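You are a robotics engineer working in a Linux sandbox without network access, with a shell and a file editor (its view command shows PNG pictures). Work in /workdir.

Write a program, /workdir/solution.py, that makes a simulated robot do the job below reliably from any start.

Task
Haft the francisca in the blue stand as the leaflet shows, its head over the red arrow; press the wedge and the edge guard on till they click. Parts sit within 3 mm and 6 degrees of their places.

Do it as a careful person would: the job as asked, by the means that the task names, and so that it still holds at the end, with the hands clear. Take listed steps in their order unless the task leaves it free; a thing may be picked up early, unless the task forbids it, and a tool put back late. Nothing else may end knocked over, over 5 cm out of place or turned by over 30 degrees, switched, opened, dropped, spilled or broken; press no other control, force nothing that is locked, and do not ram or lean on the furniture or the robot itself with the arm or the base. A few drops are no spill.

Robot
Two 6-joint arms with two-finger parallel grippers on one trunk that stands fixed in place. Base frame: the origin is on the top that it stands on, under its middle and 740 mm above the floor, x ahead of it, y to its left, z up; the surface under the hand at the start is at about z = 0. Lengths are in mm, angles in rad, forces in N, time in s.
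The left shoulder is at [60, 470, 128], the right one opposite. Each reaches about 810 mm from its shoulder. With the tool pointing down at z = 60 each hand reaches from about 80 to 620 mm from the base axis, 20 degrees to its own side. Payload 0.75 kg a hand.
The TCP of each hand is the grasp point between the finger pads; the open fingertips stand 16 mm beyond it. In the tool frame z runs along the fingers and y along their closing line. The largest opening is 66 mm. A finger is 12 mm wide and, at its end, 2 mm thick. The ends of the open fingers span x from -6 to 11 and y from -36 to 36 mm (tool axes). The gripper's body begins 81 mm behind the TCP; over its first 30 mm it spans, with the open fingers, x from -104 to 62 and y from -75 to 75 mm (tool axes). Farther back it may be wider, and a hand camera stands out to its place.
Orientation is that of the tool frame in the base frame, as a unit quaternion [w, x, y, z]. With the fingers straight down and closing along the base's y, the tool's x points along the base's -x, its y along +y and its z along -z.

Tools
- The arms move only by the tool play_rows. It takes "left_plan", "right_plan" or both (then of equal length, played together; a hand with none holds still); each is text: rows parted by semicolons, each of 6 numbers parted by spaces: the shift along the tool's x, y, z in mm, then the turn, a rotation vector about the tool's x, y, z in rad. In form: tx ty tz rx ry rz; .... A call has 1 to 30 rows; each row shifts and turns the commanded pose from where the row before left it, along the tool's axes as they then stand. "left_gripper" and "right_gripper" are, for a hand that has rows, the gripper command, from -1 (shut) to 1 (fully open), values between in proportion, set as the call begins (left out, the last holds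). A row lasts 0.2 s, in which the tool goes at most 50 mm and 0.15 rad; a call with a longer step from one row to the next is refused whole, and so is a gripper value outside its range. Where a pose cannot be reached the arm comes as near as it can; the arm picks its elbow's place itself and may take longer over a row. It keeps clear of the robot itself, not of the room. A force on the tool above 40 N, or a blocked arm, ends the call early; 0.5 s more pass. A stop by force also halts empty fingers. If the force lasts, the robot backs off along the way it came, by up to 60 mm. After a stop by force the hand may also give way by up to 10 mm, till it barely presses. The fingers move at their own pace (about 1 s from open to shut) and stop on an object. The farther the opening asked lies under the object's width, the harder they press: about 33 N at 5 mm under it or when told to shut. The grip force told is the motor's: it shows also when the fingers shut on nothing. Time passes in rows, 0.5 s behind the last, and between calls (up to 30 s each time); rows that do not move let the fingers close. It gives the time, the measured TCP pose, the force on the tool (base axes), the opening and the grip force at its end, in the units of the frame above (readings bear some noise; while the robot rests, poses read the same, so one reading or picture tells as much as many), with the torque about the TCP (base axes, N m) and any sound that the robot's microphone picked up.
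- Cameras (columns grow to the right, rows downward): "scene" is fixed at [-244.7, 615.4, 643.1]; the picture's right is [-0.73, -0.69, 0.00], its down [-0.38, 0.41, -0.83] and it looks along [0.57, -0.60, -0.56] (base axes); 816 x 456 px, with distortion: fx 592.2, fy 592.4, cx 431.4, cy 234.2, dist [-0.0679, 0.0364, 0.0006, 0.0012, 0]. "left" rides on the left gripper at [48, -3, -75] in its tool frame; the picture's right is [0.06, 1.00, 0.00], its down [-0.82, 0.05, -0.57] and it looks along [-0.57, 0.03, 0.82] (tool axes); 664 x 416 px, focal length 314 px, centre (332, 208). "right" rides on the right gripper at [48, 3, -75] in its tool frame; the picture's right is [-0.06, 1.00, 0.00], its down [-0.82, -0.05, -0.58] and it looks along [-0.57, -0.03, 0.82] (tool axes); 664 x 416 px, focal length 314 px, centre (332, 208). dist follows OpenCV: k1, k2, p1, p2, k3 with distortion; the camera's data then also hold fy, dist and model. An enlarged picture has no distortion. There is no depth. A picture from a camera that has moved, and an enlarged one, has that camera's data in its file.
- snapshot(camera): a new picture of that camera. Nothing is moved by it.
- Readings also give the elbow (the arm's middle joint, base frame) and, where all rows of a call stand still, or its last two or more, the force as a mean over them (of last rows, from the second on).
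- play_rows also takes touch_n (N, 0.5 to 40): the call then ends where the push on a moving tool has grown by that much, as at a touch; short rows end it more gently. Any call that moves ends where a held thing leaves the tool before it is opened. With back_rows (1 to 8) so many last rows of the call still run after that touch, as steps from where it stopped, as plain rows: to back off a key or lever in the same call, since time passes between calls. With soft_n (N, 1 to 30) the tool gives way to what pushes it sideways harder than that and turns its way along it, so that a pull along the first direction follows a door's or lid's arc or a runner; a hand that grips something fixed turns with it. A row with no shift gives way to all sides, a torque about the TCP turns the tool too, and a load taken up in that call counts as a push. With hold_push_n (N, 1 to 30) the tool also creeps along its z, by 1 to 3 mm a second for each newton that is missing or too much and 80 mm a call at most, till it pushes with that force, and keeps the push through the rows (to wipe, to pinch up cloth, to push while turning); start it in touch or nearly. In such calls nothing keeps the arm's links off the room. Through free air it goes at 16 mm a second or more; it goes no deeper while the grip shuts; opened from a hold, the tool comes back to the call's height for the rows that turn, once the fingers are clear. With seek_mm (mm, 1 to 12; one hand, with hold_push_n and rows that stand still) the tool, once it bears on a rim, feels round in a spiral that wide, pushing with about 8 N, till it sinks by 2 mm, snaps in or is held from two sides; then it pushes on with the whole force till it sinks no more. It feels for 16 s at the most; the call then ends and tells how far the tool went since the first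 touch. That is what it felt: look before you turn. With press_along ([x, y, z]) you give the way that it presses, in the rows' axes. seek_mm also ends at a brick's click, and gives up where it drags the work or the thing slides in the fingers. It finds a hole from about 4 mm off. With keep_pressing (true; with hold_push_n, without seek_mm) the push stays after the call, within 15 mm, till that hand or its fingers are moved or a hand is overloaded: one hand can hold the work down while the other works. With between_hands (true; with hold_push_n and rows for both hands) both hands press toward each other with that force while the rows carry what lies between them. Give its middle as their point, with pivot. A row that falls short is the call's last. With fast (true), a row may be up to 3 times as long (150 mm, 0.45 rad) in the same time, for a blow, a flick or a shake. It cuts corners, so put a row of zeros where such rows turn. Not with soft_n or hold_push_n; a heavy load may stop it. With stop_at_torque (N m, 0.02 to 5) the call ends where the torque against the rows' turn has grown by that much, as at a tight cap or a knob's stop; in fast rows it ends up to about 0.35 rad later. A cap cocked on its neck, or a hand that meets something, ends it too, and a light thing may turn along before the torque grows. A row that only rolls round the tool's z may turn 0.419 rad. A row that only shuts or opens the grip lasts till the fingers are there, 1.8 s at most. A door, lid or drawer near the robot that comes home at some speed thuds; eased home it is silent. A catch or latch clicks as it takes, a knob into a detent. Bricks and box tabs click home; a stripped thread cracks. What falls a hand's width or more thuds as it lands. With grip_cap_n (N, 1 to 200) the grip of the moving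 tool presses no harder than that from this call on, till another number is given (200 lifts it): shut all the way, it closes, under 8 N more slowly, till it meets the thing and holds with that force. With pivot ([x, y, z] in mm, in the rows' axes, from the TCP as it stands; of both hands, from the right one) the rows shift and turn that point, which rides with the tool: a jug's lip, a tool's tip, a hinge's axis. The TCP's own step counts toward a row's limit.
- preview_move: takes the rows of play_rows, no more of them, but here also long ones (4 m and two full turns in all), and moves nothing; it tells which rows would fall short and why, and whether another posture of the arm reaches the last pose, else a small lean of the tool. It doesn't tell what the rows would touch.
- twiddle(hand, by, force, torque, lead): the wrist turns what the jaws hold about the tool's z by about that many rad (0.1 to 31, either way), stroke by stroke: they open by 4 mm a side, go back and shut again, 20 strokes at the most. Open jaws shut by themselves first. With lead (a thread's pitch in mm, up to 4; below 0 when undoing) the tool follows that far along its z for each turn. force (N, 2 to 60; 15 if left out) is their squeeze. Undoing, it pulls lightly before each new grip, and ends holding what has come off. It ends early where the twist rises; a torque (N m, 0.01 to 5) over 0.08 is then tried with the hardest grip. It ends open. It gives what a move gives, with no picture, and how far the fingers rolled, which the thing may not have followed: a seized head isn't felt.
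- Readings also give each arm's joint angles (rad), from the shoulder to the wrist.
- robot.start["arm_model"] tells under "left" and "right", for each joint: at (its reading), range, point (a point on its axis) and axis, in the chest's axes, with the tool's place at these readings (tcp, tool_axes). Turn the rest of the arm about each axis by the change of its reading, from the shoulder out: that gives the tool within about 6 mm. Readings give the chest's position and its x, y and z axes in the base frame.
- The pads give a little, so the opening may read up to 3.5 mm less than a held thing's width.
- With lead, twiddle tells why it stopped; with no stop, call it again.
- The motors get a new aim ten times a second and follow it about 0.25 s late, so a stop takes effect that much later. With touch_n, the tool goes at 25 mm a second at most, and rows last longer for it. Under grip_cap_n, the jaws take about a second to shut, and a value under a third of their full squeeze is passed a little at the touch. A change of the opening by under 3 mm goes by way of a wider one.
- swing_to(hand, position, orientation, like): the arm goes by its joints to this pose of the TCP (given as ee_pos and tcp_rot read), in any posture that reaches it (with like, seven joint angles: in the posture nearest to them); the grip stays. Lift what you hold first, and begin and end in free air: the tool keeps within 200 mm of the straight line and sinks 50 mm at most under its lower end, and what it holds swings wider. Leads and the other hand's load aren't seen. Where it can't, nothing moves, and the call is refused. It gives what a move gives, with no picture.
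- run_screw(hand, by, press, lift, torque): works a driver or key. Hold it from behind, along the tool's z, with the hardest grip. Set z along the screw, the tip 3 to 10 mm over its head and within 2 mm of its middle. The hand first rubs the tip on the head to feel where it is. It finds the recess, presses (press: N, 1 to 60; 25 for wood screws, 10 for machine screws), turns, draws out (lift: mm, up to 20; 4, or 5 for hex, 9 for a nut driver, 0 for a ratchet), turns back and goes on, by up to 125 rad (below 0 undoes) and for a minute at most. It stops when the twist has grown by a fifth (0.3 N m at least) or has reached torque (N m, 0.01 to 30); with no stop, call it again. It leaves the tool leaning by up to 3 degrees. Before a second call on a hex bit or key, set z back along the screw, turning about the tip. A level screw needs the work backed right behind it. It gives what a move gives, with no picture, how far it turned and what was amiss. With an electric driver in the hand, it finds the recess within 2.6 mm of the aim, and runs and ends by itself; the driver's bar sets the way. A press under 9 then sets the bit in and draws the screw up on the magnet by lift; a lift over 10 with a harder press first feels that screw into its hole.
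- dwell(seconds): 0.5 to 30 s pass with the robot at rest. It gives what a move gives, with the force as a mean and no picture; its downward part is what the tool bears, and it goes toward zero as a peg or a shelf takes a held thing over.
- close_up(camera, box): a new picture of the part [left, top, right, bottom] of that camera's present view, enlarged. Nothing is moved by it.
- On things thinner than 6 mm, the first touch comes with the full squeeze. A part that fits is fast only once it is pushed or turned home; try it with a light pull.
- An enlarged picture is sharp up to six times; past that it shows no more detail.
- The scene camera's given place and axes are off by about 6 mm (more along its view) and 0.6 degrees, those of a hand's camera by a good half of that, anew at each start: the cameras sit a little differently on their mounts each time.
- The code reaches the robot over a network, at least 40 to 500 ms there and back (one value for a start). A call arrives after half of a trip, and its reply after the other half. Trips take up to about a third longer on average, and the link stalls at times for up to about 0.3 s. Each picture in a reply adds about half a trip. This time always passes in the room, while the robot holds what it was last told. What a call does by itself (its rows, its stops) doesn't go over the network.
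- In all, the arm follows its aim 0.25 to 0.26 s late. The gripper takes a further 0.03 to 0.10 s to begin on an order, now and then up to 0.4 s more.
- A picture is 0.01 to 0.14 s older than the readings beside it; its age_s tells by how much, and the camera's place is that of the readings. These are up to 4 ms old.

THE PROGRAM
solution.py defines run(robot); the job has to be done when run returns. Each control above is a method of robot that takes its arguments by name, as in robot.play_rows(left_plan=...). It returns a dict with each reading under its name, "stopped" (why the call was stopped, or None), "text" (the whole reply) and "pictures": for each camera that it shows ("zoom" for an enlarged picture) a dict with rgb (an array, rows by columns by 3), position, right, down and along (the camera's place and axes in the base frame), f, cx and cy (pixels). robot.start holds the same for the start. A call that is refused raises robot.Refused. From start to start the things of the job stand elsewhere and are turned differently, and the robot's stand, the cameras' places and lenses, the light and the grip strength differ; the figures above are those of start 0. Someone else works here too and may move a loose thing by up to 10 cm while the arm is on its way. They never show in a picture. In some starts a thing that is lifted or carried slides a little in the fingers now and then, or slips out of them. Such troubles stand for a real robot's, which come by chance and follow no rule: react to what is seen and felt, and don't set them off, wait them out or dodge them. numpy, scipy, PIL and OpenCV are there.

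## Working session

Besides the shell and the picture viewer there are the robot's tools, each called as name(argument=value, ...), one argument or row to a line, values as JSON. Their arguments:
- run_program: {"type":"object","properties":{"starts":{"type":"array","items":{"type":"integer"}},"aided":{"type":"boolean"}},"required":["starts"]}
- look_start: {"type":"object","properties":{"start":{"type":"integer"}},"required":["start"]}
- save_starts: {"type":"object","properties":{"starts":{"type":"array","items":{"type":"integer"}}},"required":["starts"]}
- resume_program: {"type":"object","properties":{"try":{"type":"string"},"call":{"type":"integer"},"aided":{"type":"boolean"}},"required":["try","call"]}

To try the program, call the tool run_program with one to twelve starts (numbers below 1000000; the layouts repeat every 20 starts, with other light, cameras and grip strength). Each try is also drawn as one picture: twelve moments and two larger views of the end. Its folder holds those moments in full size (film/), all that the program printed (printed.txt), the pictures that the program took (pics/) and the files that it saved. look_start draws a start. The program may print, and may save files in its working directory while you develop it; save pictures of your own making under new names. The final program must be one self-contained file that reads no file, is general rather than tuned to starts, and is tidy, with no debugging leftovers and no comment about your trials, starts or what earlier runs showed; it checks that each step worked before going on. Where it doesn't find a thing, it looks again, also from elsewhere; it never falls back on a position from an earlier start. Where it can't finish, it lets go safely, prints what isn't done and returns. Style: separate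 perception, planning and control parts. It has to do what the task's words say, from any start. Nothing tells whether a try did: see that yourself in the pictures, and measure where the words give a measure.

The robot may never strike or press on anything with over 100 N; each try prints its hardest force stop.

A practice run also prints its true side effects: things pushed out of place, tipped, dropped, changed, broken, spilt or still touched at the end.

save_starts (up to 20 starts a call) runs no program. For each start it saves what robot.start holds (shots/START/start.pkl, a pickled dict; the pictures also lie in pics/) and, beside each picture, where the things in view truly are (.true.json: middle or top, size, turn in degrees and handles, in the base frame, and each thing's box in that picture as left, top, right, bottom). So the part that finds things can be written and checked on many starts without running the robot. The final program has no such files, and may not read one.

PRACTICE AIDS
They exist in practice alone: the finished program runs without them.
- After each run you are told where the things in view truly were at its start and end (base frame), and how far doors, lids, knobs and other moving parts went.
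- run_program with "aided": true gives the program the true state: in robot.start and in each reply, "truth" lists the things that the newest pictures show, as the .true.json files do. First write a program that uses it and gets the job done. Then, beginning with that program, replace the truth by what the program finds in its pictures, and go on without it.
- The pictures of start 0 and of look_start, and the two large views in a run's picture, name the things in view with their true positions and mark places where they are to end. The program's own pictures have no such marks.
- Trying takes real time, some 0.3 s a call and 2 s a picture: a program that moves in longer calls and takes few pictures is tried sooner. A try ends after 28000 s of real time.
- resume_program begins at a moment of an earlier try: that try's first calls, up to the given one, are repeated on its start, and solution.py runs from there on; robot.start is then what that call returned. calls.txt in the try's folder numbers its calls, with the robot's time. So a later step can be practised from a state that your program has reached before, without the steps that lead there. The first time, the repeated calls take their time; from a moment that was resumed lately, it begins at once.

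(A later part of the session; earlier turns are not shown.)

```bash
cd /workdir; cat dev/src/e_world.py; cat dev/src/l_survey.py; cat dev/lib.py dev/sm.sh
```

```text
# ======================================================================================
# What is known of the robot and the room
# ======================================================================================

class Calibration:
    """How a hand truly stands for its joint readings: a Kalman filter on its offsets.

    The state holds six joint offsets, the offset of the arm's base, that of the tool,
    and an offset of the tool that holds only near the posture at which it was seen.
    """

    SPREAD = np.r_[np.array([1.0, 1.0, 1.0, 2.5, 2.0, 3.0]) * DEG,
                   [6.0] * 3, [0.4 * DEG] * 3, [0.4] * 3, [0.3 * DEG] * 3, [0.8] * 3, [0.25 * DEG] * 3]

    def __init__(self, side):
        self.side, self.mean, self.cov = side, np.zeros(24), np.diag(self.SPREAD ** 2)

    def frames(self):
        shoulder = pose(SHOULDER[self.side])
        return step(shoulder, self.mean[6:12]) @ inv(shoulder), step(pose(), self.mean[12:18] + self.mean[18:])

    def tool(self, q):
        base, tool = self.frames()
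        return base @ forward(self.side, q + self.mean[:6]) @ tool

    def joints(self, t):
        base, tool = self.frames()
        return inverse(self.side, inv(base) @ t @ inv(tool)) - self.mean[:6]

    def slopes(self, q):
        t = self.tool(q)
        base = np.eye(6)
        base[:3, 3:] = cross(np.eye(3), t[:3, 3] - SHOULDER[self.side]).T
        own = np.kron(np.eye(2), t[:3, :3].T)
        return np.hstack([own @ jacobian(self.side, q + self.mean[:6]), own @ base, np.eye(6), np.eye(6)])

    def node(self, node, q):
        """Sets a node to the tool's pose, with its uncertainty."""
        slopes = self.slopes(q)
        node.t = node.prior = self.tool(q)
        node.info = np.linalg.inv(slopes @ self.cov @ slopes.T)

    def learn(self, node, q, covariance):
        """Takes over what a fit has made of the tool's node."""
        gain = self.cov @ self.slopes(q).T @ node.info
        self.mean = self.mean + gain @ gap(node.prior, node.t)
        self.cov = self.cov - gain @ (np.linalg.inv(node.info) - covariance) @ gain.T
        self.node(node, q)

    def travel(self, way, spread=1.0):
        """Lets the local offset fade over a way of the joints (rad)."""
        keep = np.r_[np.ones(18), np.full(6, np.exp(-way / 0.6))]
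        self.mean = self.mean * keep
        self.cov = self.cov * np.outer(keep, keep) + np.diag((1 - keep ** 2) * (spread * self.SPREAD) ** 2)


class ArmState:
    """An arm as it stands now: joint readings, true tool pose, opening, and what it holds."""

    def __init__(self, side, reading, picture):
        self.side, self.calibration, self.held, self.q = side, Calibration(side), None, None
        self.node, self.fingers = Node(pose()), [Node(pose()), Node(pose())]
        self.links = [Node(pose()), Node(pose()), self.node]
        self.tips = [Body(mesh, self.node, finger) for mesh, finger in zip(FINGER_TIPS, self.fingers)]
        self.roots = [Body(mesh, self.node, finger) for mesh, finger in zip(FINGER_ROOTS, self.fingers)]
        self.bodies = [Body(mesh, link) for mesh, link in zip(LINK_MESHES, self.links)]
        self.update(reading)
        self.told_mount = inv(forward(side, self.q)) @ camera_pose(picture)
        self.mount = Node(self.told_mount, 3, 0.3)

    def update(self, reading):
        w, x, y, z = reading[self.side + "_tcp_rot"]
        self.width = float(reading[self.side + "_gripper_width"])
        self.force = np.array(reading[self.side + "_force"], float)
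        self.move(pose(reading[self.side + "_ee_pos"], Rotation.from_quat([x, y, z, w]).as_matrix()))

    def move(self, told):
        q = inverse(self.side, told)
        if self.q is not None:
            self.calibration.travel(np.abs(q - self.q).max(), 2.5 if self.held and self.held.kind == "head" else 1.0)
        self.q = q
        self.calibration.node(self.node, q)
        self.links[0].t, self.links[1].t, _ = arm_frames(self.side, self.posture)
        for finger, sign in zip(self.fingers, (1, -1)):
            finger.t = pose((0, sign * self.width / 2, 0))

    @property
    def t(self):
        return self.node.t

    @property
    def doubt(self):
        """The spread (rad) of the tool's orientation."""
        return np.sqrt(np.diag(np.linalg.inv(self.node.info))[3:].max())

    @property
    def posture(self):
        """The joint angles at which a flawless arm would have its tool where this one's is."""
        return inverse(self.side, self.t)

    def solids(self):
        return arm_solids(self.side, self.t, self.width)

    def hold(self, part):
        """Takes a part to be between the pads, where it can slide and swivel but hardly turn otherwise."""
        part.put(part.t, [self.node])
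        part.node.expect(part.node.t, 2, [0.8, 4, 0.8], PAD)
        self.held = part

    def let_go(self):
        self.held.put(self.held.t)
        self.held = None


def arm_solids(side, tool, opening):
    half = opening / 2 + 24
    fingers = [Solid(-26, 32, -half, half, -81, -30), Solid(-12, 16, -half + 6, half - 6, -30, 16)]
    frames = (*arm_frames(side, inverse(side, tool))[:2], tool, tool)
    return [solid.moved(t) for t, solids in zip(frames, LINK_SOLIDS + (fingers,)) for solid in solids]


class Part(Body):
    """One of the things to be put together. Its pose hangs from the room, a hand or the part that carries it."""

    def __init__(self, kind, base, home, gates, out=Z):
        """Its seat is the pose home on a base, entered against out through openings at the distances in gates."""
        self.kind, self.node = kind, Node(pose())
        super().__init__(MESHES[kind], self.node)
        self.base, self.home, self.gates, self.out = base, home, gates, out
        self.paint, self.moves, self.failed_picks = self.mesh.paint[0], 0, []
        self.known = self.examined = self.fitted = False

    def put(self, t, parents=(), mm=1.0, deg=1.0):
        """Sets the part's pose in the room, from now on riding with the parents."""
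        self.chain, self.known = [*parents, self.node], True
        self.node.t = inv(chain_pose(parents)) @ t
        self.node.expect(self.node.t, mm, deg)

    def solids(self, t=None):
        return [solid.moved(self.t if t is None else t) for solid in SOLIDS[self.kind]]

    def seat(self, short=0.0):
        """The part's pose this far short of its seat, on its base as that stands or is going to."""
        pending = isinstance(self.base, Part) and not self.base.fitted
        return (self.base.seat() if pending else self.base.t) @ shifted(self.home, short * self.out)

    def twist(self):
        """How far the part is turned from its seat about its own z."""
        return gap(self.seat(), self.t)[5]

    def doubt_twist(self, deg):
        """Sets the prior's spread for the part's turn about its own z."""
        covariance = np.linalg.inv(self.node.info)
        covariance[5], covariance[:, 5], covariance[5, 5] = 0, 0, (deg * DEG) ** 2
        self.node.info = np.linalg.inv(covariance)

    def relabel(self, symmetry):
        self.node.t = self.node.t @ symmetry
        self.node.prior = self.node.prior @ symmetry
        axes = np.kron(np.eye(2), symmetry[:3, :3])
        self.node.info = axes.T @ self.node.info @ axes

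    def mount(self):
        """Takes the part to sit on its base, with the play that it has there."""
        self.put(self.seat(), self.base.chain)
        tilt = 0.8 if self.kind in ("haft", *CLICKING) else 2.0
        self.node.expect(self.node.t, 0.7 + 1.5 * self.out, [tilt, tilt, 0.8 if self.kind in CLICKING else 3])

    def accept(self):
        """Takes the part to be fitted. How an oval is turned shows too poorly from the side to be measured anew."""
        self.fitted = True
        if self.kind in OVALS:
            self.doubt_twist(0.7)
            self.node.prior = self.node.prior @ pose(rot=rot_z(self.twist()))


def assembly(stand):
    """The parts in the leaflet's order."""
    def on_haft(kind, z, levels):
        return Part(kind, haft, pose((0, 0, z)), [level - z - MESHES[kind].low[2] for level in levels])
    haft = Part("haft", stand, pose((0, 0, -44), rot_z(-np.pi / 2)), [60.0])
    sleeves = [on_haft(kind, z, (HAFT_TIP, HAFT_SHOULDER)) for kind, z in (("ring", 75), ("grip", 127), ("ring", 179))]
    collar, head, wedge = (on_haft(kind, z, [HAFT_TIP]) for kind, z in (("collar", 249.5), ("head", 263.5), ("wedge", 287)))
    return [haft, *sleeves, collar, head, wedge, Part("guard", head, pose((116, 0, 39), rot_y(np.pi / 2)), [19.0], X)]


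class World:
    def __init__(self, reading, pictures):
        self.arms = {side: ArmState(side, reading, pictures[side]) for side in HANDS}
        self.scene = Node(camera_pose(pictures["scene"]), 10, 0.8)
        self.stand, self.leaflet, self.unknown, self.sounds = Node(pose()), None, [], []
        self.fixtures = [Body(mesh, self.stand) for mesh in FIXTURES.values()]
        self.trunk, self.keep_outs = Body(TRUNK_MESH), WIDE_KEEP_OUTS
        self.parts = assembly(self.fixtures[0])

    def update(self, reading):
        for arm in self.arms.values():
            arm.update(reading)

    def known_parts(self, but=()):
        return [part for part in self.parts if part.known and part not in but]

    def fitted_parts(self):
        return [part for part in self.parts if part.fitted]

    def bodies(self):
        return self.known_parts() + self.fixtures

    def explained(self, view, paint):
        """The known things that could be taken in a view for a part of this paint, or hide it."""
        alike = {RED: [Body(ARROW, self.stand)], WALNUT: self.fixtures[1:], STEEL: view.blockers}
        return self.known_parts() + alike.get(paint, [])

    def fixture_solids(self):
        return [solid.moved(self.stand.t) for solid in FIXTURE_SOLIDS]

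    def fixed_solids(self):
        leaflet = [solid.moved(self.leaflet.t) for solid in LEAFLET_SOLIDS] if self.leaflet else []
        return [TABLE, *WALLS, *TRUNK, *ARM_BASES, *self.keep_outs, *leaflet, *self.fixture_solids()]

    def ground(self, points):
        """The height of the table or fixture under each point."""
        heights = np.zeros(len(points))
        for solid in self.fixture_solids():
            top = solid.t[2, 3] + solid.half[2]
            heights = np.maximum(heights, top * (solid.distance(points * [1, 1, 0] + (top - 1) * Z) < 0))
        return heights

    def solids(self, but=()):
        return self.fixed_solids() + self.unknown + [s for part in self.known_parts(but) for s in part.solids()]

    def blockers(self, camera):
        """What may stand in a camera's sight, other than the things of the job."""
        found = [self.trunk] + ([self.leaflet] if self.leaflet else [])
        for side, arm in self.arms.items():
            found += arm.tips + arm.roots + (arm.bodies[:2] if side == camera else arm.bodies)
        return found


def camera_pose(picture):
    u, _, v = np.linalg.svd(np.c_[picture["right"], picture["down"], picture["along"]])
    return pose(picture["position"], u @ v)


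class Survey:
    """Moves the cameras about till the fixtures and the missing parts are found."""

    def __init__(self, world, eyes, arms):
        self.world, self.eyes, self.arms = world, eyes, arms
        self.finder, self.coverage, self.calibrated = None, None, False

    def find_fixtures(self):
        """Finds the stand and the leaflet with the scene camera, moving the arms out of its sight."""
        world, views = self.world, [self.eyes.view("scene").freeze(self.world.scene)]
        world.unknown = [UNSEEN_THINGS, UNSEEN_LEAFLET]
        for arm in self.arms.values():
            arm.anchor()
            arm.go(raised_tool(arm.state), 30.0)
        for swing in (0, -60 * DEG, 60 * DEG):
            for arm in self.arms.values():
                arm.park(swing)
            views.append(self.eyes.view("scene").freeze(world.scene))
            if find_stand(world, views) and find_leaflet(world, views):
                world.scene.expect(world.scene.t, 1.5, 0.2)
                return
        raise Trouble("the stand or the leaflet is not to be seen")

    def explore(self):
        """Finds the fixtures, calibrates the hands on them, and finds the loose parts."""
        world = self.world
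        self.find_fixtures()
        for part in world.parts:
            part.put(world.stand.t @ PLACES.get(part.kind, pose()), mm=[2, 2, 1], deg=4)
            part.known = part.kind in PLACES
        self.begin(world.stand.t[:3, 3] - 30 * X, 600)
        for side, arm in self.arms.items():
            located = 0
            for tools in calibration_tools(arm.state, world.stand.t):
                with contextlib.suppress(Trouble):
                    located += self.look(side, tools[arm_clearance(side, inverse(side, tools), OPEN, arm.obstacles()) > 25])
            if not located:
                raise Trouble("the %s hand's camera does not find the stand" % side)
        self.calibrated = True
        self.search()

    def find_again(self, part):
        """Looks for a part that is not where it was thought to be, at first near there."""
        self.world.unknown = [UNSEEN_THINGS]
        for arm in self.arms.values():
            arm.park()
        self.begin(part.t[:3, 3] * [1, 1, 0], 220)
        self.search()

    def begin(self, middle, radius):
        self.world.unknown = [UNSEEN_THINGS]
        self.finder, self.coverage = Finder(self.world), Coverage(self.world, middle, radius)
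        self.finder.wide.append(self.eyes.view("scene").freeze(self.world.scene))

    def look(self, side, tools):
        """Takes a view from the first of the tool poses that can be reached, and enlarges what it brings up."""
        make_room(self.arms, side)
        self.arms[side].travel(*tools[:4])
        view, finder = self.eyes.view(side), self.finder
        located = self.eyes.locate_hand(side, view)
        if located or self.arms[side].state.doubt < 0.8 * DEG:
            node = Node(view.t, 1.5, 0.4)
            finder.wide.append(view.freeze(node))
            self.coverage.mark(view, self.world.fixtures)
            for point, border in finder.wishes(view):
                close = [other for other in finder.close if other.inside(other.project(point)[0], 2.8 * border - 78)]
                if len(close) < 3 and all(other.chain != view.chain for other in close) and view.project(point)[1] < 520:
                    finder.close.append(self.eyes.zoom(side, point[None], border).freeze(node))
        return located

    def next_look(self, sighting):
        """A hand and its tool poses for a new view of a sighting, or else of the table where least is known."""
        found = []
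        for side, arm in self.arms.items():
            solids = self.world.solids()
            if sighting:
                _, point, views = sighting
                tools = viewpoints(arm.state, [point], solids, point - views[-1].t[:3, 3], rise=0.45, ranges=(240, 300))
                found.append((len(tools), side, tools))
            else:
                tools, gain = self.coverage.tools(arm.state, solids)
                found.append((gain, side, tools))
        return max(found, key=first)[1:]

    def search(self):
        world, missing, visited = self.world, self.finder.missing(), []
        for count in range(24):
            left = self.finder.solve()
            if not self.finder.missing():
                break
            if count in (6, 15):
                self.coverage = Coverage(world, world.stand.t[:3, 3], 900)
            left = [s for s in left if sum(np.linalg.norm(s[1] - point) < 30 for point in visited) < 2 and count % 3 < 2]
            visited += [point for _, point, _ in left[:1]]
            with contextlib.suppress(Trouble):
                self.look(*self.next_look(left[0] if left else None))
        else:
            raise Trouble("cannot find the " + " and the ".join(part.kind for part in self.finder.missing()))
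        for part in missing:
            lay_flat(world, part)
        world.unknown, self.finder = [], None
"""dev loader: executes the source parts in one namespace"""
import glob,os,json,pickle,sys
_d=os.path.dirname(os.path.abspath(__file__))
for _f in sorted(glob.glob(os.environ.get('SRC',_d+'/src')+'/*.py')):
    exec(compile(open(_f).read(),_f,'exec'),globals())
np.set_printoptions(suppress=True,precision=2,linewidth=200)
def loadpic(f):
    c=json.load(open(f.replace('.png','.json'))); c={k:np.array(v) if isinstance(v,list) else v for k,v in c.items()}
    c['rgb']=cv2.imread(f)[:,:,::-1].copy(); return c
def campose(c):
    u,_,vt=np.linalg.svd(np.c_[c['right'],c['down'],c['along']]); return pose(c['position'],u@vt)
def overlay(view,bodies,others=(),up=1,gamma=0.7,count=900):
    im=(255*(view.rgb/255.)**gamma).astype(np.uint8)
    im=cv2.resize(im,None,fx=up,fy=up,interpolation=cv2.INTER_CUBIC)
    tri=view.triangles(dict.fromkeys([*bodies,*others,*view.blockers]))
    for b in bodies:
        if not view.may_show(b): continue
        p=edge_points(view,b,tri,count)[0]
        for u,v in (view.pixels(p)+.5)*up-.5: im[int(round(v)),int(round(u))]=(0,255,0) 
    return im
def sheet(ims,cols=2,name='a',scale=1):
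    if scale!=1: ims=[cv2.resize(i,None,fx=scale,fy=scale,interpolation=cv2.INTER_AREA) for i in ims]
    h=max(i.shape[0] for i in ims); w=max(i.shape[1] for i in ims)
    W=np.zeros((h*((len(ims)+cols-1)//cols),w*cols,3),np.uint8)
    for k,i in enumerate(ims): W[h*(k//cols):h*(k//cols)+i.shape[0],w*(k%cols):w*(k%cols)+i.shape[1]]=i
    cv2.imwrite(f'/workdir/pics/{name}.png',W[:,:,::-1])
def truth(s):
    return json.load(open(f'/workdir/shots/{s%20}/pics/000_scene.true.json'))['things']
#!/bin/bash
# short summary of runs
for d in /workdir/runs/$1*; do echo "== $d"; grep -E "CARRY|TROUBLE|LOOSE|inspect|press|Traceback|Error|False short" $d/dev.txt | sed -e 's/ grasp .*call/ call/' -e 's/ t None//' | cut -c1-${2:-130}; done
```

```bash
cd /workdir; cat dev/src/f_find.py
```

```text
# ======================================================================================
# Perception: finding the things
# ======================================================================================

def frame(x0, x1, y0, y1, z, nx, ny):
    return np.vstack([spread(x0, x1, y0, y1, z, nx, 2), spread(x0, x1, y0, y1, z, 2, ny)])


STAND_MARKS = [(BLUE, 2, spread(-38, 38, -85, 30, 8, 3, 6)), (RED, 1, spread(0, 0, -88, -52, 8, 1, 4)),
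               (WOOD, 1, frame(-62, 62, -127, 72, 0, 4, 6)),
               (WOOD, -1, frame(-60, 70, 150, 330, 10, 4, 5)), (WOOD, 0.5, frame(-84, 94, 126, 354, 0, 4, 5)),
               (WOOD, -1, frame(-80, 70, -395, -225, 10, 4, 5)), (WOOD, 0.5, frame(-104, 94, -419, -201, 0, 4, 5))]
LEAFLET_MARKS = [(PAPER, 1, apply(PANEL, frame(-198, 198, 14, 280, 0, 10, 7)[:, [0, 2, 1]])),
                 (PAPER, -1, apply(PANEL, frame(-226, 226, -16, 309, 0, 10, 7)[:, [0, 2, 1]]))]
HALF_CIRCLE = rot_z(np.linspace(-90, 90, 9) * DEG)[:, :, 0]
FOOT_MARKS = [(WOOD, -1, np.vstack([HALF_CIRCLE[1:-1] * 48 + z * Z for z in (8, 22, 36)])),
              (WOOD, 1, np.vstack([HALF_CIRCLE * 56, spread(0, 0, -56, 56, 25, 1, 2)]))]


def best_place(views, marks, xs, ys, yaws):
    """The place on the table at which marks of given paints agree best with the views, and how well (to 1)."""
    places, layers, found = np.array(list(itertools.product(xs, ys, [0.0]))), [], []
    for view in views:
        clear = ~covered(view, view.blockers, 6)
        layers += [(view, (np.float32(view.paints[paint]) * 2 - 1) * clear * weight, clear * abs(weight), points)
                   for paint, weight, points in marks]
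    for yaw in yaws:
        score = sum(view.sample(layer, places[:, None] + points @ rot_z(yaw).T).mean(1) for view, layer, _, points in layers)
        found.append((score.max(), pose(places[score.argmax()], rot_z(yaw))))
    score, t = max(found, key=first)
    return score / (0.3 + sum(view.sample(clear, apply(t, points)).mean() for view, _, clear, points in layers)), t


def set_on_table(node, t, mm, deg):
    node.t = t
    node.expect(t, [mm, mm, 0.1], [0.02, 0.02, deg])


def without(view, body):
    other = copy.copy(view)
    other.blockers = [blocker for blocker in view.blockers if blocker.mesh is not body.mesh]
    return other


def aim_by_foot(camera, views):
    """Turns the scene camera so that the trunk's foot shows where it stands, going by its colour or by its edges."""
    camera.t, view, found = camera.prior, views[-1], []
    eye = camera.t[:3, 3]
    score, t = best_place(views, FOOT_MARKS, range(-60, 61, 3), range(-60, 61, 3), [np.arctan2(eye[1], eye[0])])
    shift, _, _ = best_shift(view, [Body(TRUNK_FOOT)], 30, shrink=1.0)
    for ray, favour in ((t[:3, 3] * (score > 0.3) - eye, 0.12), (view.rays(view.project(np.zeros(3))[0] + shift), 0)):
        camera.t = turned(camera.prior, log_rot(turn_onto(ray, -eye)), eye)
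        found.append((Fit(views, [Body(TRUNK_FOOT)], [camera], (8, 5, 3)).support() + favour, camera.t))
    camera.t = max(found, key=first)[1]


def find_stand(world, views):
    """Finds the stand with its boards in views of the scene camera."""
    bare, camera = [without(view, world.trunk) for view in views], world.scene
    aim_by_foot(camera, bare)
    score, t = best_place(views, STAND_MARKS, range(120, 560, 9), range(-250, 260, 9), np.arange(-40, 41, 2.5) * DEG)
    set_on_table(world.stand, t, 20, 3)
    Fit(views, world.fixtures, [world.stand], (12, 6))
    fit = Fit(bare, [*world.fixtures, Body(TRUNK_FOOT)], [world.stand, camera], (8, 5, 3))
    return score > 0.3 and fit.support() > 0.35


def find_leaflet(world, views):
    yaws = np.arange(-150, -29, 5) * DEG
    score, t = best_place(views, LEAFLET_MARKS, range(250, 700, 12), range(-500, 510, 12), yaws)
    if score > 0.3:
        world.leaflet = Body(LEAFLET, Node(t))
        set_on_table(world.leaflet.chain[0], t, 20, 4)
        Fit(views, [world.leaflet], world.leaflet.chain, (20, 10, 5))
    return score > 0.3


UPRIGHT, LYING, ON_END = np.eye(3), rot_x(np.pi / 2), rot_y(np.pi / 2)
RESTS = {"ring": [UPRIGHT, LYING], "grip": [UPRIGHT, LYING], "collar": [UPRIGHT, LYING], "wedge": [LYING, ON_END],
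         "head": [LYING, LYING.T, UPRIGHT, LYING @ LYING], "guard": [UPRIGHT, LYING, ON_END]}


def shift_grid(reach, spacing, heights):
    steps = np.arange(-reach, reach + 0.1, spacing)
    return np.array(list(itertools.product(steps, steps, heights)), float)


def lay(mesh, patches, rot, middle, shifts):
    """The best of the shifted places for a mesh that is turned so and rests near the table, with its score."""
    t = pose(middle - rot @ mesh.middle, rot)
    lowest = apply(t, mesh.v)[:, 2].min()
    t[2, 3] += np.clip(lowest, 0, 24) - lowest
    score = sum(patch.sums(patch.evidence, mesh, t, shifts) for patch in patches)
    score -= 1e6 * (np.clip(lowest, 0, 24) + shifts[:, 2] < -2.5)
    return score.max(), shifted(t, shifts[score.argmax()])


def best_lie(kind, patches, point):
    """The pose in which a part's silhouettes fit the patches best: as it would rest, or tilted from there."""
    mesh, near = MESHES[kind], shift_grid(6, 1.5, (-4, -2, 0, 2, 4))
    wide = shift_grid(3 * int(8 + mesh.radius / 15), 3, (0, 4, 9, 15))
    yaws = np.arange(0, 360 if kind in PLACES else 180, 15) * DEG
    found = []
    for rest in RESTS[kind]:
        _, t = max((lay(mesh, patches, rot_z(yaw) @ rest, point * [1, 1, -9], wide) for yaw in yaws), key=first)
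        best = lay(mesh, patches, t[:3, :3], apply(t, mesh.middle), near)
        for axes, angles, share in (([Z], (8, 4), 1.0), ([X, Y, Z], (20, 10, 5), 0.95)):
            for angle in angles:
                for _ in range(4):
                    t = best[1]
                    tried = max((lay(mesh, patches, exp_rot(sign * axis * angle * DEG) @ t[:3, :3],
                                     apply(t, mesh.middle), near) for axis in axes for sign in (1, -1)), key=first)
                    if tried[0] <= best[0] + 1:
                        break
                    best = tried
            found.append((best[0] - (1 - share) * abs(best[0]), best[1]))
    return max(found, key=first)


class Tracer:
    """The edges of a view that the known things do not account for: they show a part that is coloured like its ground."""

    def __init__(self, view, world):
        maps, triangles = edge_maps(view, 2) - 0.3, view.triangles(world.bodies())
        known = np.zeros(maps.shape, np.uint8)
        for body in filter(view.may_show, world.fixtures):
            points, normals, _, _ = edge_points(view, body, triangles, 2000)
            u, v = (view.pixels(points) // 2).astype(int).T
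            known[(direction_bins(normals) + [[-1], [0], [1]]) % 8, v, u] = 1
        free = cv2.resize(np.uint8(~covered(view, world.known_parts() + view.blockers, 2)), maps.shape[:0:-1])
        maps *= [free * (1 - cv2.dilate(layer, np.ones((5, 5)))) for layer in known]
        self.view, self.maps = view, np.pad(maps, ((0, 0), (1, 1), (1, 1)))

    def scores(self, mesh, t, moves):
        """How well these edges bear out a mesh at a pose after each of some small moves."""
        view, last = self.view, np.array(self.maps.shape[:0:-1]) - 1
        points, normals, _, _ = edge_points(view, Body(mesh, Node(t)), np.zeros((0, 3, 3)), 50)
        pixels = view.pixels(apply(inv(view.t) @ moves @ view.t, points))
        u, v = np.moveaxis(np.clip(pixels / 2 + 1.25, 0, last).astype(int), -1, 0)
        return self.maps[direction_bins(normals), v, u].sum(1) / 50

    def proposals(self, mesh, tiles):
        """The few unlike poses, round some points of the ground, in which a lying part would show most of these edges."""
        pixels, depths = self.view.project(tiles)
        grid = np.array(list(itertools.product(np.arange(-60, 61, 3), np.arange(-60, 61, max(3, mesh.radius / 8)), [0])))
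        found, kept = [], []
        for turn in rot_z(np.arange(0, np.pi, min(8 / mesh.radius, 0.2))):
            moves = pose(grid @ turn.T)
            for tile in tiles[self.view.inside(pixels, -20) & (depths > 100) & (depths < 700)]:
                t = pose(tile + 1.3 * mesh.high[1] * Z, turn @ LYING) @ pose(-mesh.middle)
                scores = self.scores(mesh, t, moves)
                found.append((scores.max(), moves[scores.argmax()] @ t))
        for _, t in sorted(found, key=first, reverse=True):
            steps = [inv(other) @ t for other in kept]
            if len(kept) < 5 and all(np.hypot(*apply(d, mesh.middle)[:2]) > 12 or abs(d[2, 2]) < 0.98 for d in steps):
                kept.append(t)
        return kept


def place_in_depth(tracers, mesh, t):
    """The pose that shows much like t in the first tracer's view and suits all of them best."""
    random, radius, ends = np.random.default_rng(0), mesh.radius, np.outer([0, mesh.high[2]], Z)
    for count, far, aside in ((4000, 1, 0.5), (1500, 0.5, 1), (800, 0.2, 0.7), (500, 0.08, 0.4)):
        middle = apply(t, mesh.middle)
        sight = unit(middle - tracers[0].view.t[:3, 3])
        side = unit(cross(sight, t[:3, 2]))
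        d = np.vstack([np.zeros(5), random.uniform(-1, 1, (count, 5))])
        shifts = d[:, :3] @ [far * radius * 0.2 * sight, far * radius * 0.6 * t[:3, 2], aside * 4 * side]
        turns = Rotation.from_rotvec(d[:, 3:] @ [far * 0.2 * side, aside * 5 / radius * sight])
        moves = pose(middle + shifts, turns.as_matrix()) @ pose(-middle)
        sunk = apply(moves @ t, ends)[..., 2].min(1) < mesh.high[1] / 3
        t = moves[(sum(tracer.scores(mesh, t, moves) for tracer in tracers) - 9 * sunk).argmax()] @ t
    return t


def end_for_end(mesh, t):
    return [t @ pose(mesh.middle) @ turn @ pose(-mesh.middle) for turn in HALF_TURNS[::3]]


class Finder:
    """Gathers views of the table and finds the missing parts in them by colour, outline and edges."""

    def __init__(self, world):
        self.world, self.wide, self.close, self.tried = world, [], [], []
        self.loose, self.blobs = functools.cache(self.unexplained), functools.cache(self.find_blobs)
        self.tracer, self.traces = functools.cache(lambda view: Tracer(view, world)), functools.cache(self.find_traces)

    def missing(self):
        return [part for part in self.world.parts if not part.known]

    def unexplained(self, view, paint):
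        """Where a view shows a paint that no known part accounts for."""
        return (view.paints[paint] > 0.5) & ~covered(view, self.world.explained(view, paint), 3.5)

    def find_blobs(self, view):
        """Paint and place (at the height of a low part) of the unexplained blots, the largest first."""
        free, found = ~covered(view, [self.world.leaflet] if self.world.leaflet else [], 4), []
        for paint in sorted({part.paint for part in self.missing()} - {WOOD}):
            mask = np.uint8(self.loose(view, paint) & free)
            count, labels = cv2.connectedComponents(cv2.morphologyEx(mask, cv2.MORPH_CLOSE, np.ones((4, 4))))
            areas, us, vs = (np.bincount(labels[rows, columns], weights, count) for weights in (None, columns, rows))
            for k in np.nonzero(areas > 12)[0]:
                point = view.on_level(np.array([us[k], vs[k]]) / areas[k], 18)
                area = areas[k] * (view.project(point)[1] / view.f) ** 2
                if (900 if paint == STEEL else 70) < area < 12000 and -110 < point[0] < 680 and abs(point[1]) < 600:
                    found.append((area, paint, point))
        return [(paint, point) for _, paint, point in sorted(found, key=first, reverse=True)]

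    def votes(self, paint, points):
        """For each wide view and point: how much of the paint lies round it, or -1 where it is out of sight."""
        found = []
        for view in self.wide:
            table = cv2.integral(np.uint8(self.loose(view, paint)))
            pixels, depth = view.project(points)
            half = 20 * view.f / np.maximum(depth, 50)[:, None]
            (u0, v0), (u1, v1) = (np.clip(pixels + s * half, 0, view.size).astype(int).T for s in (-1, 1))
            share = (table[v1, u1] + table[v0, u0] - table[v0, u1] - table[v1, u0]) / (4 * half[:, 0] ** 2)
            found.append(np.where(view.shows(points, self.world.known_parts()) & (depth < 1200), share, -1))
        return np.array(found)

    def sightings(self):
        """The blots that the views agree on: paint, point, and the views that show it."""
        found = []
        for view in self.wide[::-1]:
            for paint, point in self.blobs(view):
                if any(paint == other and np.linalg.norm(point - at) < 20 for other, at, _ in found):
                    continue
                points = view.on_level(view.project(point)[0], np.arange(6.0, 62, 5))
                votes = self.votes(paint, points)
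                k = np.where(votes < 0, 0, np.sqrt(np.abs(votes)) - 0.2).sum(0).argmax()
                views = [other for other, vote in zip(self.wide, votes[:, k]) if vote > 0.05]
                if len(views) > 0.55 * (votes[:, k] >= 0).sum():
                    found.append((paint, points[k], views))
        return found

    def sharpest(self, point, views):
        """Up to four views of a point, from unlike sides and enlarged where there are such."""
        def room(view):
            pixel, depth = view.project(point)
            return view.f / depth * view.inside(pixel, 22 * view.f / depth) + 0.01
        rest = [max([view] + [near for near in self.close if near.chain == view.chain], key=room) for view in views]
        chosen = []
        while rest and len(chosen) < 4:
            view = max(rest, key=lambda v: np.sqrt(room(v)) * min([1.0] + [parting(point, v, c) for c in chosen]))
            rest.remove(view)
            chosen.append(view)
        return chosen

    def identify(self, paint, point, views):
        """Tries the missing parts of a paint at a point, and notes the one that fits."""
        world, parts = self.world, {part.kind: part for part in self.missing() if part.paint == paint}
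        kinds = [kind for kind, mesh in MESHES.items() if mesh.paint[0] == paint and (kind in parts or kind not in PLACES)]
        radius = max(MESHES[kind].radius for kind in kinds) * 1.2 + 45
        patches = [Patch(view, point, radius, paint, world.explained(view, paint), world.known_parts()) for view in views]
        _, t, kind = max(((*best_lie(kind, patches, point), kind) for kind in kinds), key=first)
        fill, seen = np.array([patch.agreement(MESHES[kind], t) for patch in patches]).T
        if kind not in parts or np.sort(seen)[-2] < 0.5 or fill @ seen < 0.5 * seen.sum():
            return False
        return self.note(parts[kind], t, views)

    def note(self, part, t, views):
        """Takes a part to be near a pose. Those whose colour is no sure sign must be borne out by their edges too."""
        part.put(t, mm=2.5, deg=7)
        score = best_guess(views, part, [t], self.world.bodies(), list(dict.fromkeys(view.chain[0] for view in views)))
        part.known = part.kind not in PLACES or score > 0.6
        turn_spine(part, views)
        for memory in (self.loose, self.blobs, self.tracer):
            memory.cache_clear()
        return part.known

    def wishes(self, view):
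        """What a view should enlarge, as points with a border: its blots, and the boards while the wedge is missing."""
        boards = self.world.fixtures[1:3] * any(part.kind == "wedge" for part in self.missing())
        return ([(point, 60) for _, point, views in self.sightings() if view in views][:6]
                + [(apply(board.t, board.mesh.middle * [1, 1, 0.3]), 95) for board in boards])

    def find_traces(self, view, kind):
        """Poses that a view's edges suggest for the haft anywhere, or for the wedge on a board."""
        boards = np.vstack([spread(-45, 35, -355, -265, 10, 2, 2), spread(-30, 40, 190, 290, 10, 2, 2)])
        tiles = {"haft": spread(0, 600, -500, 500, 0, 7, 11), "wedge": apply(self.world.stand.t, boards)}
        return self.tracer(view).proposals(MESHES[kind], tiles[kind]) if kind in tiles else []

    def witnesses(self, mesh, t):
        """The views that show most of a mesh at a pose."""
        return [view for view in self.wide if view.shows(apply(t, mesh.specks[:40]), self.world.known_parts()).mean() > 0.55]

    def guesses(self, part):
        """The poses to try by edges: where a part was last, in or above its own place, and what the newest views suggest."""
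        place = self.world.stand.t @ PLACES[part.kind]
        yield from [part.t, place, shifted(place, 10 * Z), shifted(place, 20 * Z)]
        for view in self.wide[1:][-3:]:
            for t in self.traces(view, part.kind):
                tracers = [self.tracer(other) for other in dict.fromkeys([view, *self.witnesses(part.mesh, t)[:4]])]
                for way in end_for_end(part.mesh, t) if len(tracers) > 1 else ():
                    yield place_in_depth(tracers, part.mesh, way)

    def judge(self, part, t):
        """How well edges bear out a part near a pose (less where few views show it large), the fitted pose, the views."""
        middle, trial = apply(t, part.mesh.middle), Part(part.kind, part.base, part.home, part.gates)
        views = self.sharpest(middle, self.witnesses(part.mesh, t))
        large = sum(view.f * part.mesh.radius > 36 * view.project(middle)[1] for view in views)
        trial.put(t, mm=4, deg=4)
        return best_guess(views, trial, [t], self.world.bodies()) - 0.1 * max(3 - large, 0), trial.t, views

    def trace(self, part):
        """Notes a part where edges bear it out well. Else returns the best such sighting, if that is worth a look."""
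        mesh, judge = part.mesh, functools.partial(self.judge, part)
        _, t, _ = max(map(judge, self.guesses(part)), key=first)
        slides = [way @ pose(k * mesh.radius / 10 * Z) for way in end_for_end(mesh, t) for k in range(-5, 6)]
        score, t, views = max(map(judge, slides if part.kind == "haft" else end_for_end(mesh, t)), key=first)
        if score > 0.76:
            self.note(part, t, views)
        return [(part.paint, apply(t, mesh.middle), views)] if 0.4 < score <= 0.76 else []

    def solve(self):
        """Places all missing parts that the views tell enough about. Returns the sightings that are left."""
        while self.missing():
            left = self.sightings()
            for paint, point, views in left:
                tried = any(count == len(views) and np.linalg.norm(point - at) < 15 for at, count in self.tried)
                if not tried and max(parting(point, a, b) for a in views for b in views) > 18 * DEG:
                    if self.identify(paint, point, self.sharpest(point, views)):
                        break
                    self.tried.append((point, len(views)))
            else:
                return left + [sighting for part in self.missing() if part.kind in PLACES for sighting in self.trace(part)]
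        return []


def parting(point, a, b):
    """The angle between two views of a point."""
    return angle_between(a.t[:3, 3] - point, b.t[:3, 3] - point)


RIVETS = np.array([[(x + dx, 7.5, 7 + dz) for dx in range(-3, 4) for dz in range(-2, 3)] for x in (-36, 0, 36)])


def spine_evidence(guard, views):
    """Above 0 where the yellow rivets show on the side that is taken for the guard's spine."""
    evidence = 0.5 * guard.t[2, 2]
    for view in views:
        eye = unit(apply(inv(guard.t), view.t[:3, 3]))
        yellow = np.clip(view.table[1] - colours(view.smooth)[..., 1] - 0.1, 0, 0.4)
        for sign in (1, -1):
            rivets = view.sample(yellow, apply(guard.t, RIVETS * [1, np.sign(eye[1]), sign]))
            evidence += sign * rivets.max(1).sum() * min(2 * abs(eye[1]), 1)
    return evidence


def turn_spine(guard, views):
    """Turns the guard's model over where the views tell so: its outline is the same both ways up."""
    if guard.kind == "guard" and spine_evidence(guard, views) < 0:
        guard.put(guard.t @ HALF_TURNS[2], mm=2, deg=5)


def rolls(part):
    """The poses that a part may have if it is an oval tube, which looks much alike when rolled."""
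    return [part.t @ pose(rot=rot_z(a * DEG)) for a in ((0, 45, 90, 135) if part.kind in TUBES else (0,))]


def slips(part, tool):
    """The poses into which a part may have slid or turned between the pads."""
    pad, gripped = apply(tool, PAD), tool @ part.node.prior
    return [shifted(turned(gripped, tool[:3, 1] * angle * DEG, pad), tool[:3, :3] @ [x, 0, z])
            for angle in (0, 12, -12, 25, -25, 40, -40) for x in (0, 8, -8) for z in (0, 8, -8)]


def misfits(part):
    """The poses that a part may have on its base: caught on the way in, or the guard swung with the head."""
    if part.kind == "guard":
        return [part.base.t @ pose(rot=rot_z(a * DEG)) @ part.home for a in (0, 2, -2, 4, -4, 6, -6, 9, -9)]
    return [part.seat(short) for short in np.arange(0, part.gates[0] + 1, 8)]


def best_guess(views, part, guesses, others, cameras=(), favour=0.03):
    """Fits a part from each guess and leaves it at the fit that the views bear out best, favouring the first."""
    found, starts, node = [], [camera.t for camera in cameras], part.node
    for k, t in enumerate(guesses):
        node.t = node.prior = inv(chain_pose(part.chain[:-1])) @ t
        score = likeness(Fit(views, [part], [node, *cameras], (7, 4, 2, 1.2), others, 160), part, others)
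        found.append((score + favour * (k == 0), score, node.t, node.t if k else node.prior))
        for camera, start in zip(cameras, starts):
            camera.t = start
    _, score, node.t, node.prior = max(found, key=first)
    return score


def lay_flat(world, part):
    """Sets a part down flat where it is nearly so, has even ground and leans on no other part."""
    t, mesh = part.t, part.mesh
    ups = [t[:3, 2], unit(Z - t[2, 2] * t[:3, 2])] if part.kind in TUBES else t[:3, :3].T
    up = max((axis * np.sign(axis[2]) for axis in ups), key=lambda axis: axis[2])
    flat = turned(t, log_rot(turn_onto(up, Z)), apply(t, mesh.middle))
    points = apply(flat, mesh.v)
    ground = world.ground(points)
    rise = ground.max() - points[:, 2].min()
    others = [solid for other in world.known_parts([part]) for solid in other.solids()]
    if (angle_between(up, Z) * mesh.radius < 5.5 and np.ptp(ground) < 1 and abs(rise) < 7
            and clearance(apply(t, PART_POINTS[part.kind]), others) > 3):
        part.put(shifted(flat, rise * Z), mm=[3, 3, 0.3], deg=[0.5, 0.5, 8])
```

```bash
cd /workdir; cat dev/src/k_control.py; ./dev/sm.sh 036_start42 170 | tail -30; cat dev/sub.py
```

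```text
# ======================================================================================
# Control
# ======================================================================================

class Trouble(Exception):
    """A step did not work."""


class Joints:
    """How far each soft joint's aim has to lie from the angle that is wanted of it."""

    SAG = np.array([0, 0.62, 0.6, 0.8, 0.36, 0]) * DEG / 300
    LOAD = np.array([0, 0.51, 0.5, 1.6, 1.3, 0]) * DEG / 300
    FRICTION = np.array([0.3, 0.12, 0.17, 0.12, 0.12, 0.31]) * DEG
    WEIGHT = {"head": 1.0, "haft": 0.25}

    def __init__(self, state):
        self.state, self.bias, self.drag, self.lead = state, np.zeros(6), np.zeros(6), np.zeros(6)

    def aim(self, q, lead):
        """The aim for angles q, with lead (-1 to 1) the way in which each joint is to overcome its friction."""
        side, held = self.state.side, self.state.held
        _, fore, tool = arm_frames(side, q)
        slopes = jacobian(side, q)
        elbow, wrist = (slopes[2] + cross(slopes[3:].T, point - tool[:3, 3])[:, 2]
                        for point in (fore[:3, 3], tool[:3, 3] - HAND_LENGTH * tool[:3, 2]))
        lever = np.r_[0, 0.6 * wrist[1:3] + 0.4 * slopes[2, 1:3] + [0.35 * elbow[1], 0], slopes[2, 3:]]
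        sag = self.SAG * lever + self.LOAD * slopes[2] * (self.WEIGHT.get(held.kind, 0) if held else 0)
        return q + sag + self.bias + lead * np.maximum(self.FRICTION + 0.5 * np.abs(sag) + self.drag, 0)

    def aims(self, path):
        keep = np.exp(-np.abs(path[-1] - self.state.q).max() / 0.5)
        self.bias, self.drag, at, aims = self.bias * keep, self.drag * keep, self.state.q, []
        for q in path:
            moves = (np.abs(q - at) > 0.08 * DEG) | ((q - at) * self.lead > 0)
            self.lead, at = np.where(moves, np.sign(q - at), 0), np.where(moves, q, at)
            aims.append(self.aim(at, self.lead))
        return aims

    def learn(self, wanted):
        short = np.abs(self.lead) * np.clip(wanted - self.state.q, -DEG, DEG)
        self.bias += 0.5 * short
        self.drag += 0.3 * short * self.lead


class Arm:
    """Drives one arm so that its tool truly gets where it is sent."""

    def __init__(self, robot, world, side):
        self.robot, self.world, self.side, self.state = robot, world, side, world.arms[side]
        self.joints = Joints(self.state)
        self.aim, self.aim_known = self.joints.aim(self.state.q, 0), False

    def note(self, reply):
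        self.world.update(reply)
        self.world.sounds += re.findall(r"[a-z]+", str(reply.get("heard") or ""))
        return reply

    def anchor(self):
        """Tells the robot the commanded pose outright, which a stop leaves known only roughly."""
        if not self.aim_known:
            t, q = forward(self.side, self.aim), self.aim
            x, y, z, w = Rotation.from_matrix(t[:3, :3]).as_quat()
            with contextlib.suppress(self.robot.Refused):
                self.note(self.robot.swing_to(hand=self.side, position=t[:3, 3].tolist(), orientation=[w, x, y, z],
                                              like=[*q[:2].tolist(), 0.0, *q[2:].tolist()]))
                self.aim_known = True

    def play(self, aims, speed):
        """Sends joint aims as rows of at most this length."""
        dense = np.vstack([joint_line(a, b, 0.01)[1:] for a, b in zip([self.aim, *aims], aims)])
        tools = forward(self.side, np.vstack([self.aim, dense]))
        shifts = np.linalg.norm(np.diff(tools[:, :3, 3], axis=0), axis=1)
        turns = Rotation.from_matrix(np.swapaxes(tools[:-1, :3, :3], 1, 2) @ tools[1:, :3, :3]).magnitude()
        way = np.cumsum(np.maximum(shifts / speed, turns / min(0.11, speed / 250)))
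        marks = np.unique(np.r_[np.searchsorted(way, np.arange(1, way[-1])), len(way) - 1])
        marks = np.r_[marks, marks[-1], marks[-1]]
        for k in range(0, len(marks), 30):
            q = np.vstack([self.aim, dense[marks[k:k + 30]]])
            t = forward(self.side, q)
            rows = ";".join(" ".join("%.5f" % v for v in gap(a, b)) for a, b in zip(t, t[1:]))
            reply = self.note(self.robot.play_rows(**{self.side + "_plan": rows}))
            self.aim = q[-1]
            if reply["stopped"] or "out of reach" in reply["text"]:
                self.aim, self.aim_known = self.joints.aim(self.state.q, 0), False
                raise Trouble("the %s arm was stopped: %s" % (self.side, reply["stopped"] or "out of reach"))
            if self.state.held and self.state.width < SHUT:
                raise Trouble("the %s has slipped out of the fingers" % self.state.held.kind)

    def follow(self, tools, speed, free=True):
        """Takes the tool through true poses. In free air the joints' ways are learnt from where it ends."""
        path = self.state.calibration.joints(np.asarray(tools))
        self.play(self.joints.aims(path), speed)
        if free:
            self.joints.learn(path[-1])

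    def go(self, t, speed=15.0, free=True):
        """Moves the tool straight to t."""
        self.follow(line(self.state.t, t)[1:], speed, free)

    def settle(self, t, mm=1.0, tries=3):
        """Corrects the tool's pose till it is this near to t."""
        for _ in range(tries):
            shift, turn = distance(self.state.t, t)
            if shift > mm or turn > mm * DEG:
                self.go(t, 8.0)

    def relax(self):
        """Leaves the arm where it is, pressing on nothing."""
        self.joints.lead = np.zeros(6)
        self.play([self.joints.aim(self.state.q, 0)], 8.0)

    def grip(self, opening):
        command = float(np.clip(2 * opening / OPEN - 1, -1, 1))
        self.note(self.robot.play_rows(**{self.side + "_plan": "0 0 0 0 0 0", self.side + "_gripper": command}))

    def obstacles(self):
        return self.world.solids(but=[self.state.held]) + self.world.arms[OTHER[self.side]].solids()

    def route(self, t):
        state, held = self.state, self.state.held
        load = apply(held.node.t, PART_POINTS[held.kind]) if held else None
        return Router(self.side, state.width, self.obstacles(), load).route(state.posture, inverse(self.side, t))

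    def travel(self, *goals):
        """Takes the tool to the first of the goals to which there is a clear way."""
        q = next((q for q in map(self.route, goals) if q is not None), None)
        if q is None:
            raise Trouble("the %s arm finds no clear way" % self.side)
        self.anchor()
        self.follow(forward(self.side, q[1:]), 22.0 if self.state.held else 36.0)

    def park(self, swing=0.0):
        if distance(self.state.t, park_tool(self.side, swing))[0] > 60:
            self.travel(park_tool(self.side, swing))
        if self.state.width < OPEN - 5 and not self.state.held:
            self.grip(OPEN)


def make_room(arms, side):
    """Gets the other arm out of this one's way, if need be by parking this one first."""
    try:
        arms[OTHER[side]].park()
    except Trouble:
        arms[side].park()
        arms[OTHER[side]].park()
  press 2 short -0.8 off 2.8 turn 0.6 [0.9 1.4 6.3] []
  inspect True short -0.2 off 0.5 turn 1.4 twists [-1.3]
CARRY ring left cost 4.3 spot None w 37 open 59 back 50 call 71
  press 2 short -0.3 off 1.6 turn 0.7 [-4.3  9.6  8.7] []
  inspect True short 0.1 off 0.7 turn 3.5 twists [-1.1  2.6]
CARRY grip left cost 0.6 spot None w 38 open 60 back 50 call 116
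  press 2 short -0.4 off 1.4 turn 0.7 [-2.1  2.7  8. ] []
  inspect True short -0.3 off 0.9 turn 2.1 twists [-0.9  2.4  2.1]
CARRY ring left cost 2.6 spot None w 37 open 48 back 50 call 171
CARRY ring left cost 2.7 spot None w 37 open 48 back 50 call 175
CARRY ring left cost 3.8 spot None w 37 open 48 back 50 call 179
  press 2 short 0.3 off 1.8 turn 0.8 [ 0.2 -2.   8.3] []
  inspect True short 0.4 off 0.7 turn 2.7 twists [-1.1  2.5  2.2  2.5]
CARRY collar left cost 0.2 spot None w 25 open 47 back 50 call 216
  press 2 short 0.1 off 1.6 turn 0.6 [ 1.2 -0.1  6. ] []
  inspect True short 0.1 off 0.5 turn 2.6 twists [-0.4  2.6  2.   2.3 -2.4]
CARRY head right cost 0.7 spot None w 12 open 34 back 50 call 249
  press 2 short 1.3 off 3.0 turn 1.0 [4.5 5.6 7.1] []
  inspect True short 0.3 off 0.4 turn 1.5 twists [ 0.2  2.6  2.1  2.9 -2.2 -0.5]
CARRY wedge right cost 1.6 spot None w 6 open 28 back 50 call 285
  !! TROUBLE the wedge does not lie in the fingers as it should call 303
  press 2 short 1.3 off 1.9 turn 0.4 [-1.  -3.7  8.3] []
  !! TROUBLE the wedge is not where it was thought to be call 315
CARRY wedge left cost 1.6 spot None w 20 open 42 back 50 call 322
  !! TROUBLE the wedge is not where it was thought to be call 326
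CARRY wedge right cost 1.6 spot None w 20 open 42 back 50 call 333
  !! TROUBLE the wedge is not where it was thought to be call 337
  !! TROUBLE no hand can take the wedge from where it lies call 344
CARRY wedge right cost 1.3 spot None w 20 open 42 back 50 call 351
  !! TROUBLE the wedge is not where it was thought to be call 355
def sub(f,*pairs):
    f=f if '/' in f else '/workdir/dev/src/'+f
    s=open(f).read()
    for a,b in pairs:
        assert s.count(a)==1,(f,a,s.count(a))
        s=s.replace(a,b)
    open(f,'w').write(s)
```

```bash
cd /workdir; sed -n '/CARRY wedge right cost 1.6 spot None w 6/,/call 315/p' runs/036_start42/dev.txt | cut -c1-220; grep -n "wedge" dev/src/c_models.py; grep -h "CARRY wedge" runs/03[4-8]*/dev.txt | cut -c1-150; cat dev/dv.py | head -60
```

```text
CARRY wedge right cost 1.6 spot None w 6 open 28 back 50 grasp [ 8.1  0.  40.2] call 285 t None
  travel left [232. 399. 330.] err 1.9 call 286
  travel right [ 265. -218.   87.] err 2.6 call 288
   fit 44 wedge [0.68] E[-0.5  2.6 -0.7] y1 t2/1 L 0.92 arm 1.0/0.2
   fit 45 wedge [0.69] E[-0.5  2.8 -0.3] y1 t2/1 L 0.88 arm 0.4/0.2
  take [-0.3 -0.3  1.9  0.1  0.  -0.1] width 4.5
   hold 46 0.85 [-1.  -0.3  0.5  0.3  0.7  0.2] 4.5 E[-0.4  2.9  0. ] y1 t2/2
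  travel right [314.  71. 337.] err 1.6 call 297
  travel left [113.  74. 322.] err 1.8 call 298
  locate left False [-0.  0.  0. -0.  0.  0.]
   hold  0.83 [ 1.4  0.   1.2 -0.  -1.6 -0.2] 4.5 E[-2.4  3.3 -0.4] y0 t1/1
   fit 47 wedge [0.6  0.8  0.77] E[-0.9  2.6  0.5] y1 t1/1 haft [0.44 0.47 0.5 ] E[-0.9  2.1  1.1] y-0 t1/1 L 0.86 arm 1.0/0.3 1.8/0.2
   blind None [(35, 104), (86, 222), (86, 331)]
  !! TROUBLE the wedge does not lie in the fingers as it should call 303
  travel left [230. 400. 328.] err 1.8 call 306
  travel right [ 83. 114.  79.] err 2.7 call 307
   hold 48 0.87 [-1.1 -0.4 -1.1 -0.5  1.2  0.1] 4.5 E[-1.2  2.4  1.4] y0 t0/1
  press 2 short 1.3 off 1.9 turn 0.4 [-1.  -3.7  8.3] []
   fit 49 wedge [0.16] E[ 8.8 17.5 19.8] y-0 t1/86 L 0.03 arm 1.1/0.1
  !! TROUBLE the wedge is not where it was thought to be call 315
77:    "wedge": Mesh(loft([slab(-10, 10, -0.8, 0.8, 0), slab(-10, 10, -3.5, 3.5, 43)], WALNUT)),
131:    "wedge": [Solid(-10, 10, -3.2, 3.2, 0, 43)],
134:TUBES, CLICKING = ("ring", "grip", "collar"), ("wedge", "guard")
138:              "head": HALF_TURNS[:1], "wedge": HALF_TURNS[:2], "guard": HALF_TURNS[:2]}
148:          "head": pose((35, -255, 34.5), rot_z(-np.pi / 2)), "wedge": pose((-50, -255, 10), rot_z(-np.pi / 2))}
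CARRY wedge right cost 1.1 spot None w 20 open 42 back 50 grasp [ 0.  -0.7 43.4] call 330 t None
CARRY wedge right cost 1.0 spot None w 20 open 42 back 50 grasp [ 0.  -0.7 43.4] call 282 t None
CARRY wedge right cost 1.3 spot None w 6 open 28 back 50 grasp [ 8.1  0.  40.2] call 348 t None
CARRY wedge right cost 1.6 spot None w 6 open 28 back 50 grasp [ 8.1  0.  40.2] call 285 t None
CARRY wedge left cost 1.6 spot None w 20 open 42 back 50 grasp [ -0.  -17.   32.5] call 322 t None
CARRY wedge right cost 1.6 spot None w 20 open 42 back 50 grasp [ -0.  -17.4  36.7] call 333 t None
CARRY wedge right cost 1.3 spot None w 20 open 42 back 50 grasp [ -0.  -12.   32.5] call 351 t None
CARRY wedge right cost 1.2 spot None w 20 open 42 back 50 grasp [-0.  -4.1 39.2] call 418 t None
CARRY wedge right cost 1.2 spot None w 20 open 42 back 50 grasp [-0.  -4.1 39.2] call 282 t None
"""dev helpers"""
from lib import *
import lib,time
KIND={'haft':'haft','ring':'ring','grip':'grip','collar':'collar','head':'head','wedge':'wedge','guard':'guard'}
def part(w,k): return [p for p in w.parts if p.kind==k][0]
def from_truth(w,T):
    h=[t for t in T if 'haft' in t['name']][0]['centre']; w.stand.t=pose(np.array(h)+[120,26,-25])
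    for k in PLACES: part(w,k).put(w.stand.t@PLACES[k],mm=2,deg=4)
    rings=[w.parts[1],w.parts[3]]
    for t in T:
        k=t['name'].split()[-1]
        if k=='leaflet': w.leaflet=Body(LEAFLET,Node(pose(t['centre'][:2]+[0],rot_z(t['yaw']*DEG))))
        elif k not in PLACES:
            p=rings.pop(0) if k=='ring' else part(w,k); p.put(pose(t['centre'],rot_z(t['yaw']*DEG)@rot_x(t['tilt']*DEG)),mm=2,deg=4)
class Rec:
    """records calls for replay"""
    def __init__(s,robot):
        s.r=robot; s.start=robot.start; s.Refused=robot.Refused; s.f=open('log.pkl','wb'); s.n=0; s.put('start',{},robot.start)
    def put(s,n,k,r):
        d=dict(r); d['pictures']={c:{**{a:b for a,b in p.items() if a!='rgb'},'png':cv2.imencode('.png',p['rgb'])[1]} for c,p in d.get('pictures',{}).items()}
        pickle.dump((n,k,d),s.f); s.f.flush(); s.last=r
    def __getattr__(s,n):
        def f(**k):
            r=getattr(s.r,n)(**k); s.n+=1; s.put(n,k,r); return r
        return f
def readlog(path):
    f=open(path,'rb'); L=[]
    while True:
        try: n,k,d=pickle.load(f)
        except EOFError: return L
        L.append((n,k,d))
def withrgb(d):
    d=dict(d); d['pictures']={c:{**p,'rgb':cv2.imdecode(p['png'],1)} for c,p in d['pictures'].items()}; return d
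def save(name,im): cv2.imwrite(name+'.png',im[:,:,::-1])
def P(t): return np.r_[t[:3,3].round(1)]
def G(a,b): g=gap(a,b); return np.r_[g[:3],g[3:]/DEG].round(1)

def full(s):
    """union of the things listed beside the three start pictures"""
    T=[]
    for c in ('scene','left','right'):
        for t in json.load(open(f'/workdir/shots/{s%20}/pics/000_{c}.true.json'))['things']:
            if not any(t['name']==u['name'] and t['centre']==u['centre'] for u in T): T.append(t)
    return T
def layout_of(T):
    key=lambda T:{t['name']:t['centre'] for t in T if 'ring' not in t['name']}
    a=key(T); return min(range(20),key=lambda s: np.mean([np.abs(np.array(a[k])-v).sum() for k,v in key(full(s)).items() if k in a]))
def alltruth(T): return full(layout_of(T))
def loadviews(run):
    w,out,T=pickle.load(open(f'/workdir/runs/{run}/views.pkl','rb'))
    for t,v in out: v.smooth=cv2.GaussianBlur(v.rgb.astype(np.float32),(0,0),0.8)
    for p in w.parts: p.mesh=MESHES[p.kind]; p.paint=p.mesh.paint[0]
    return w,out,T
```

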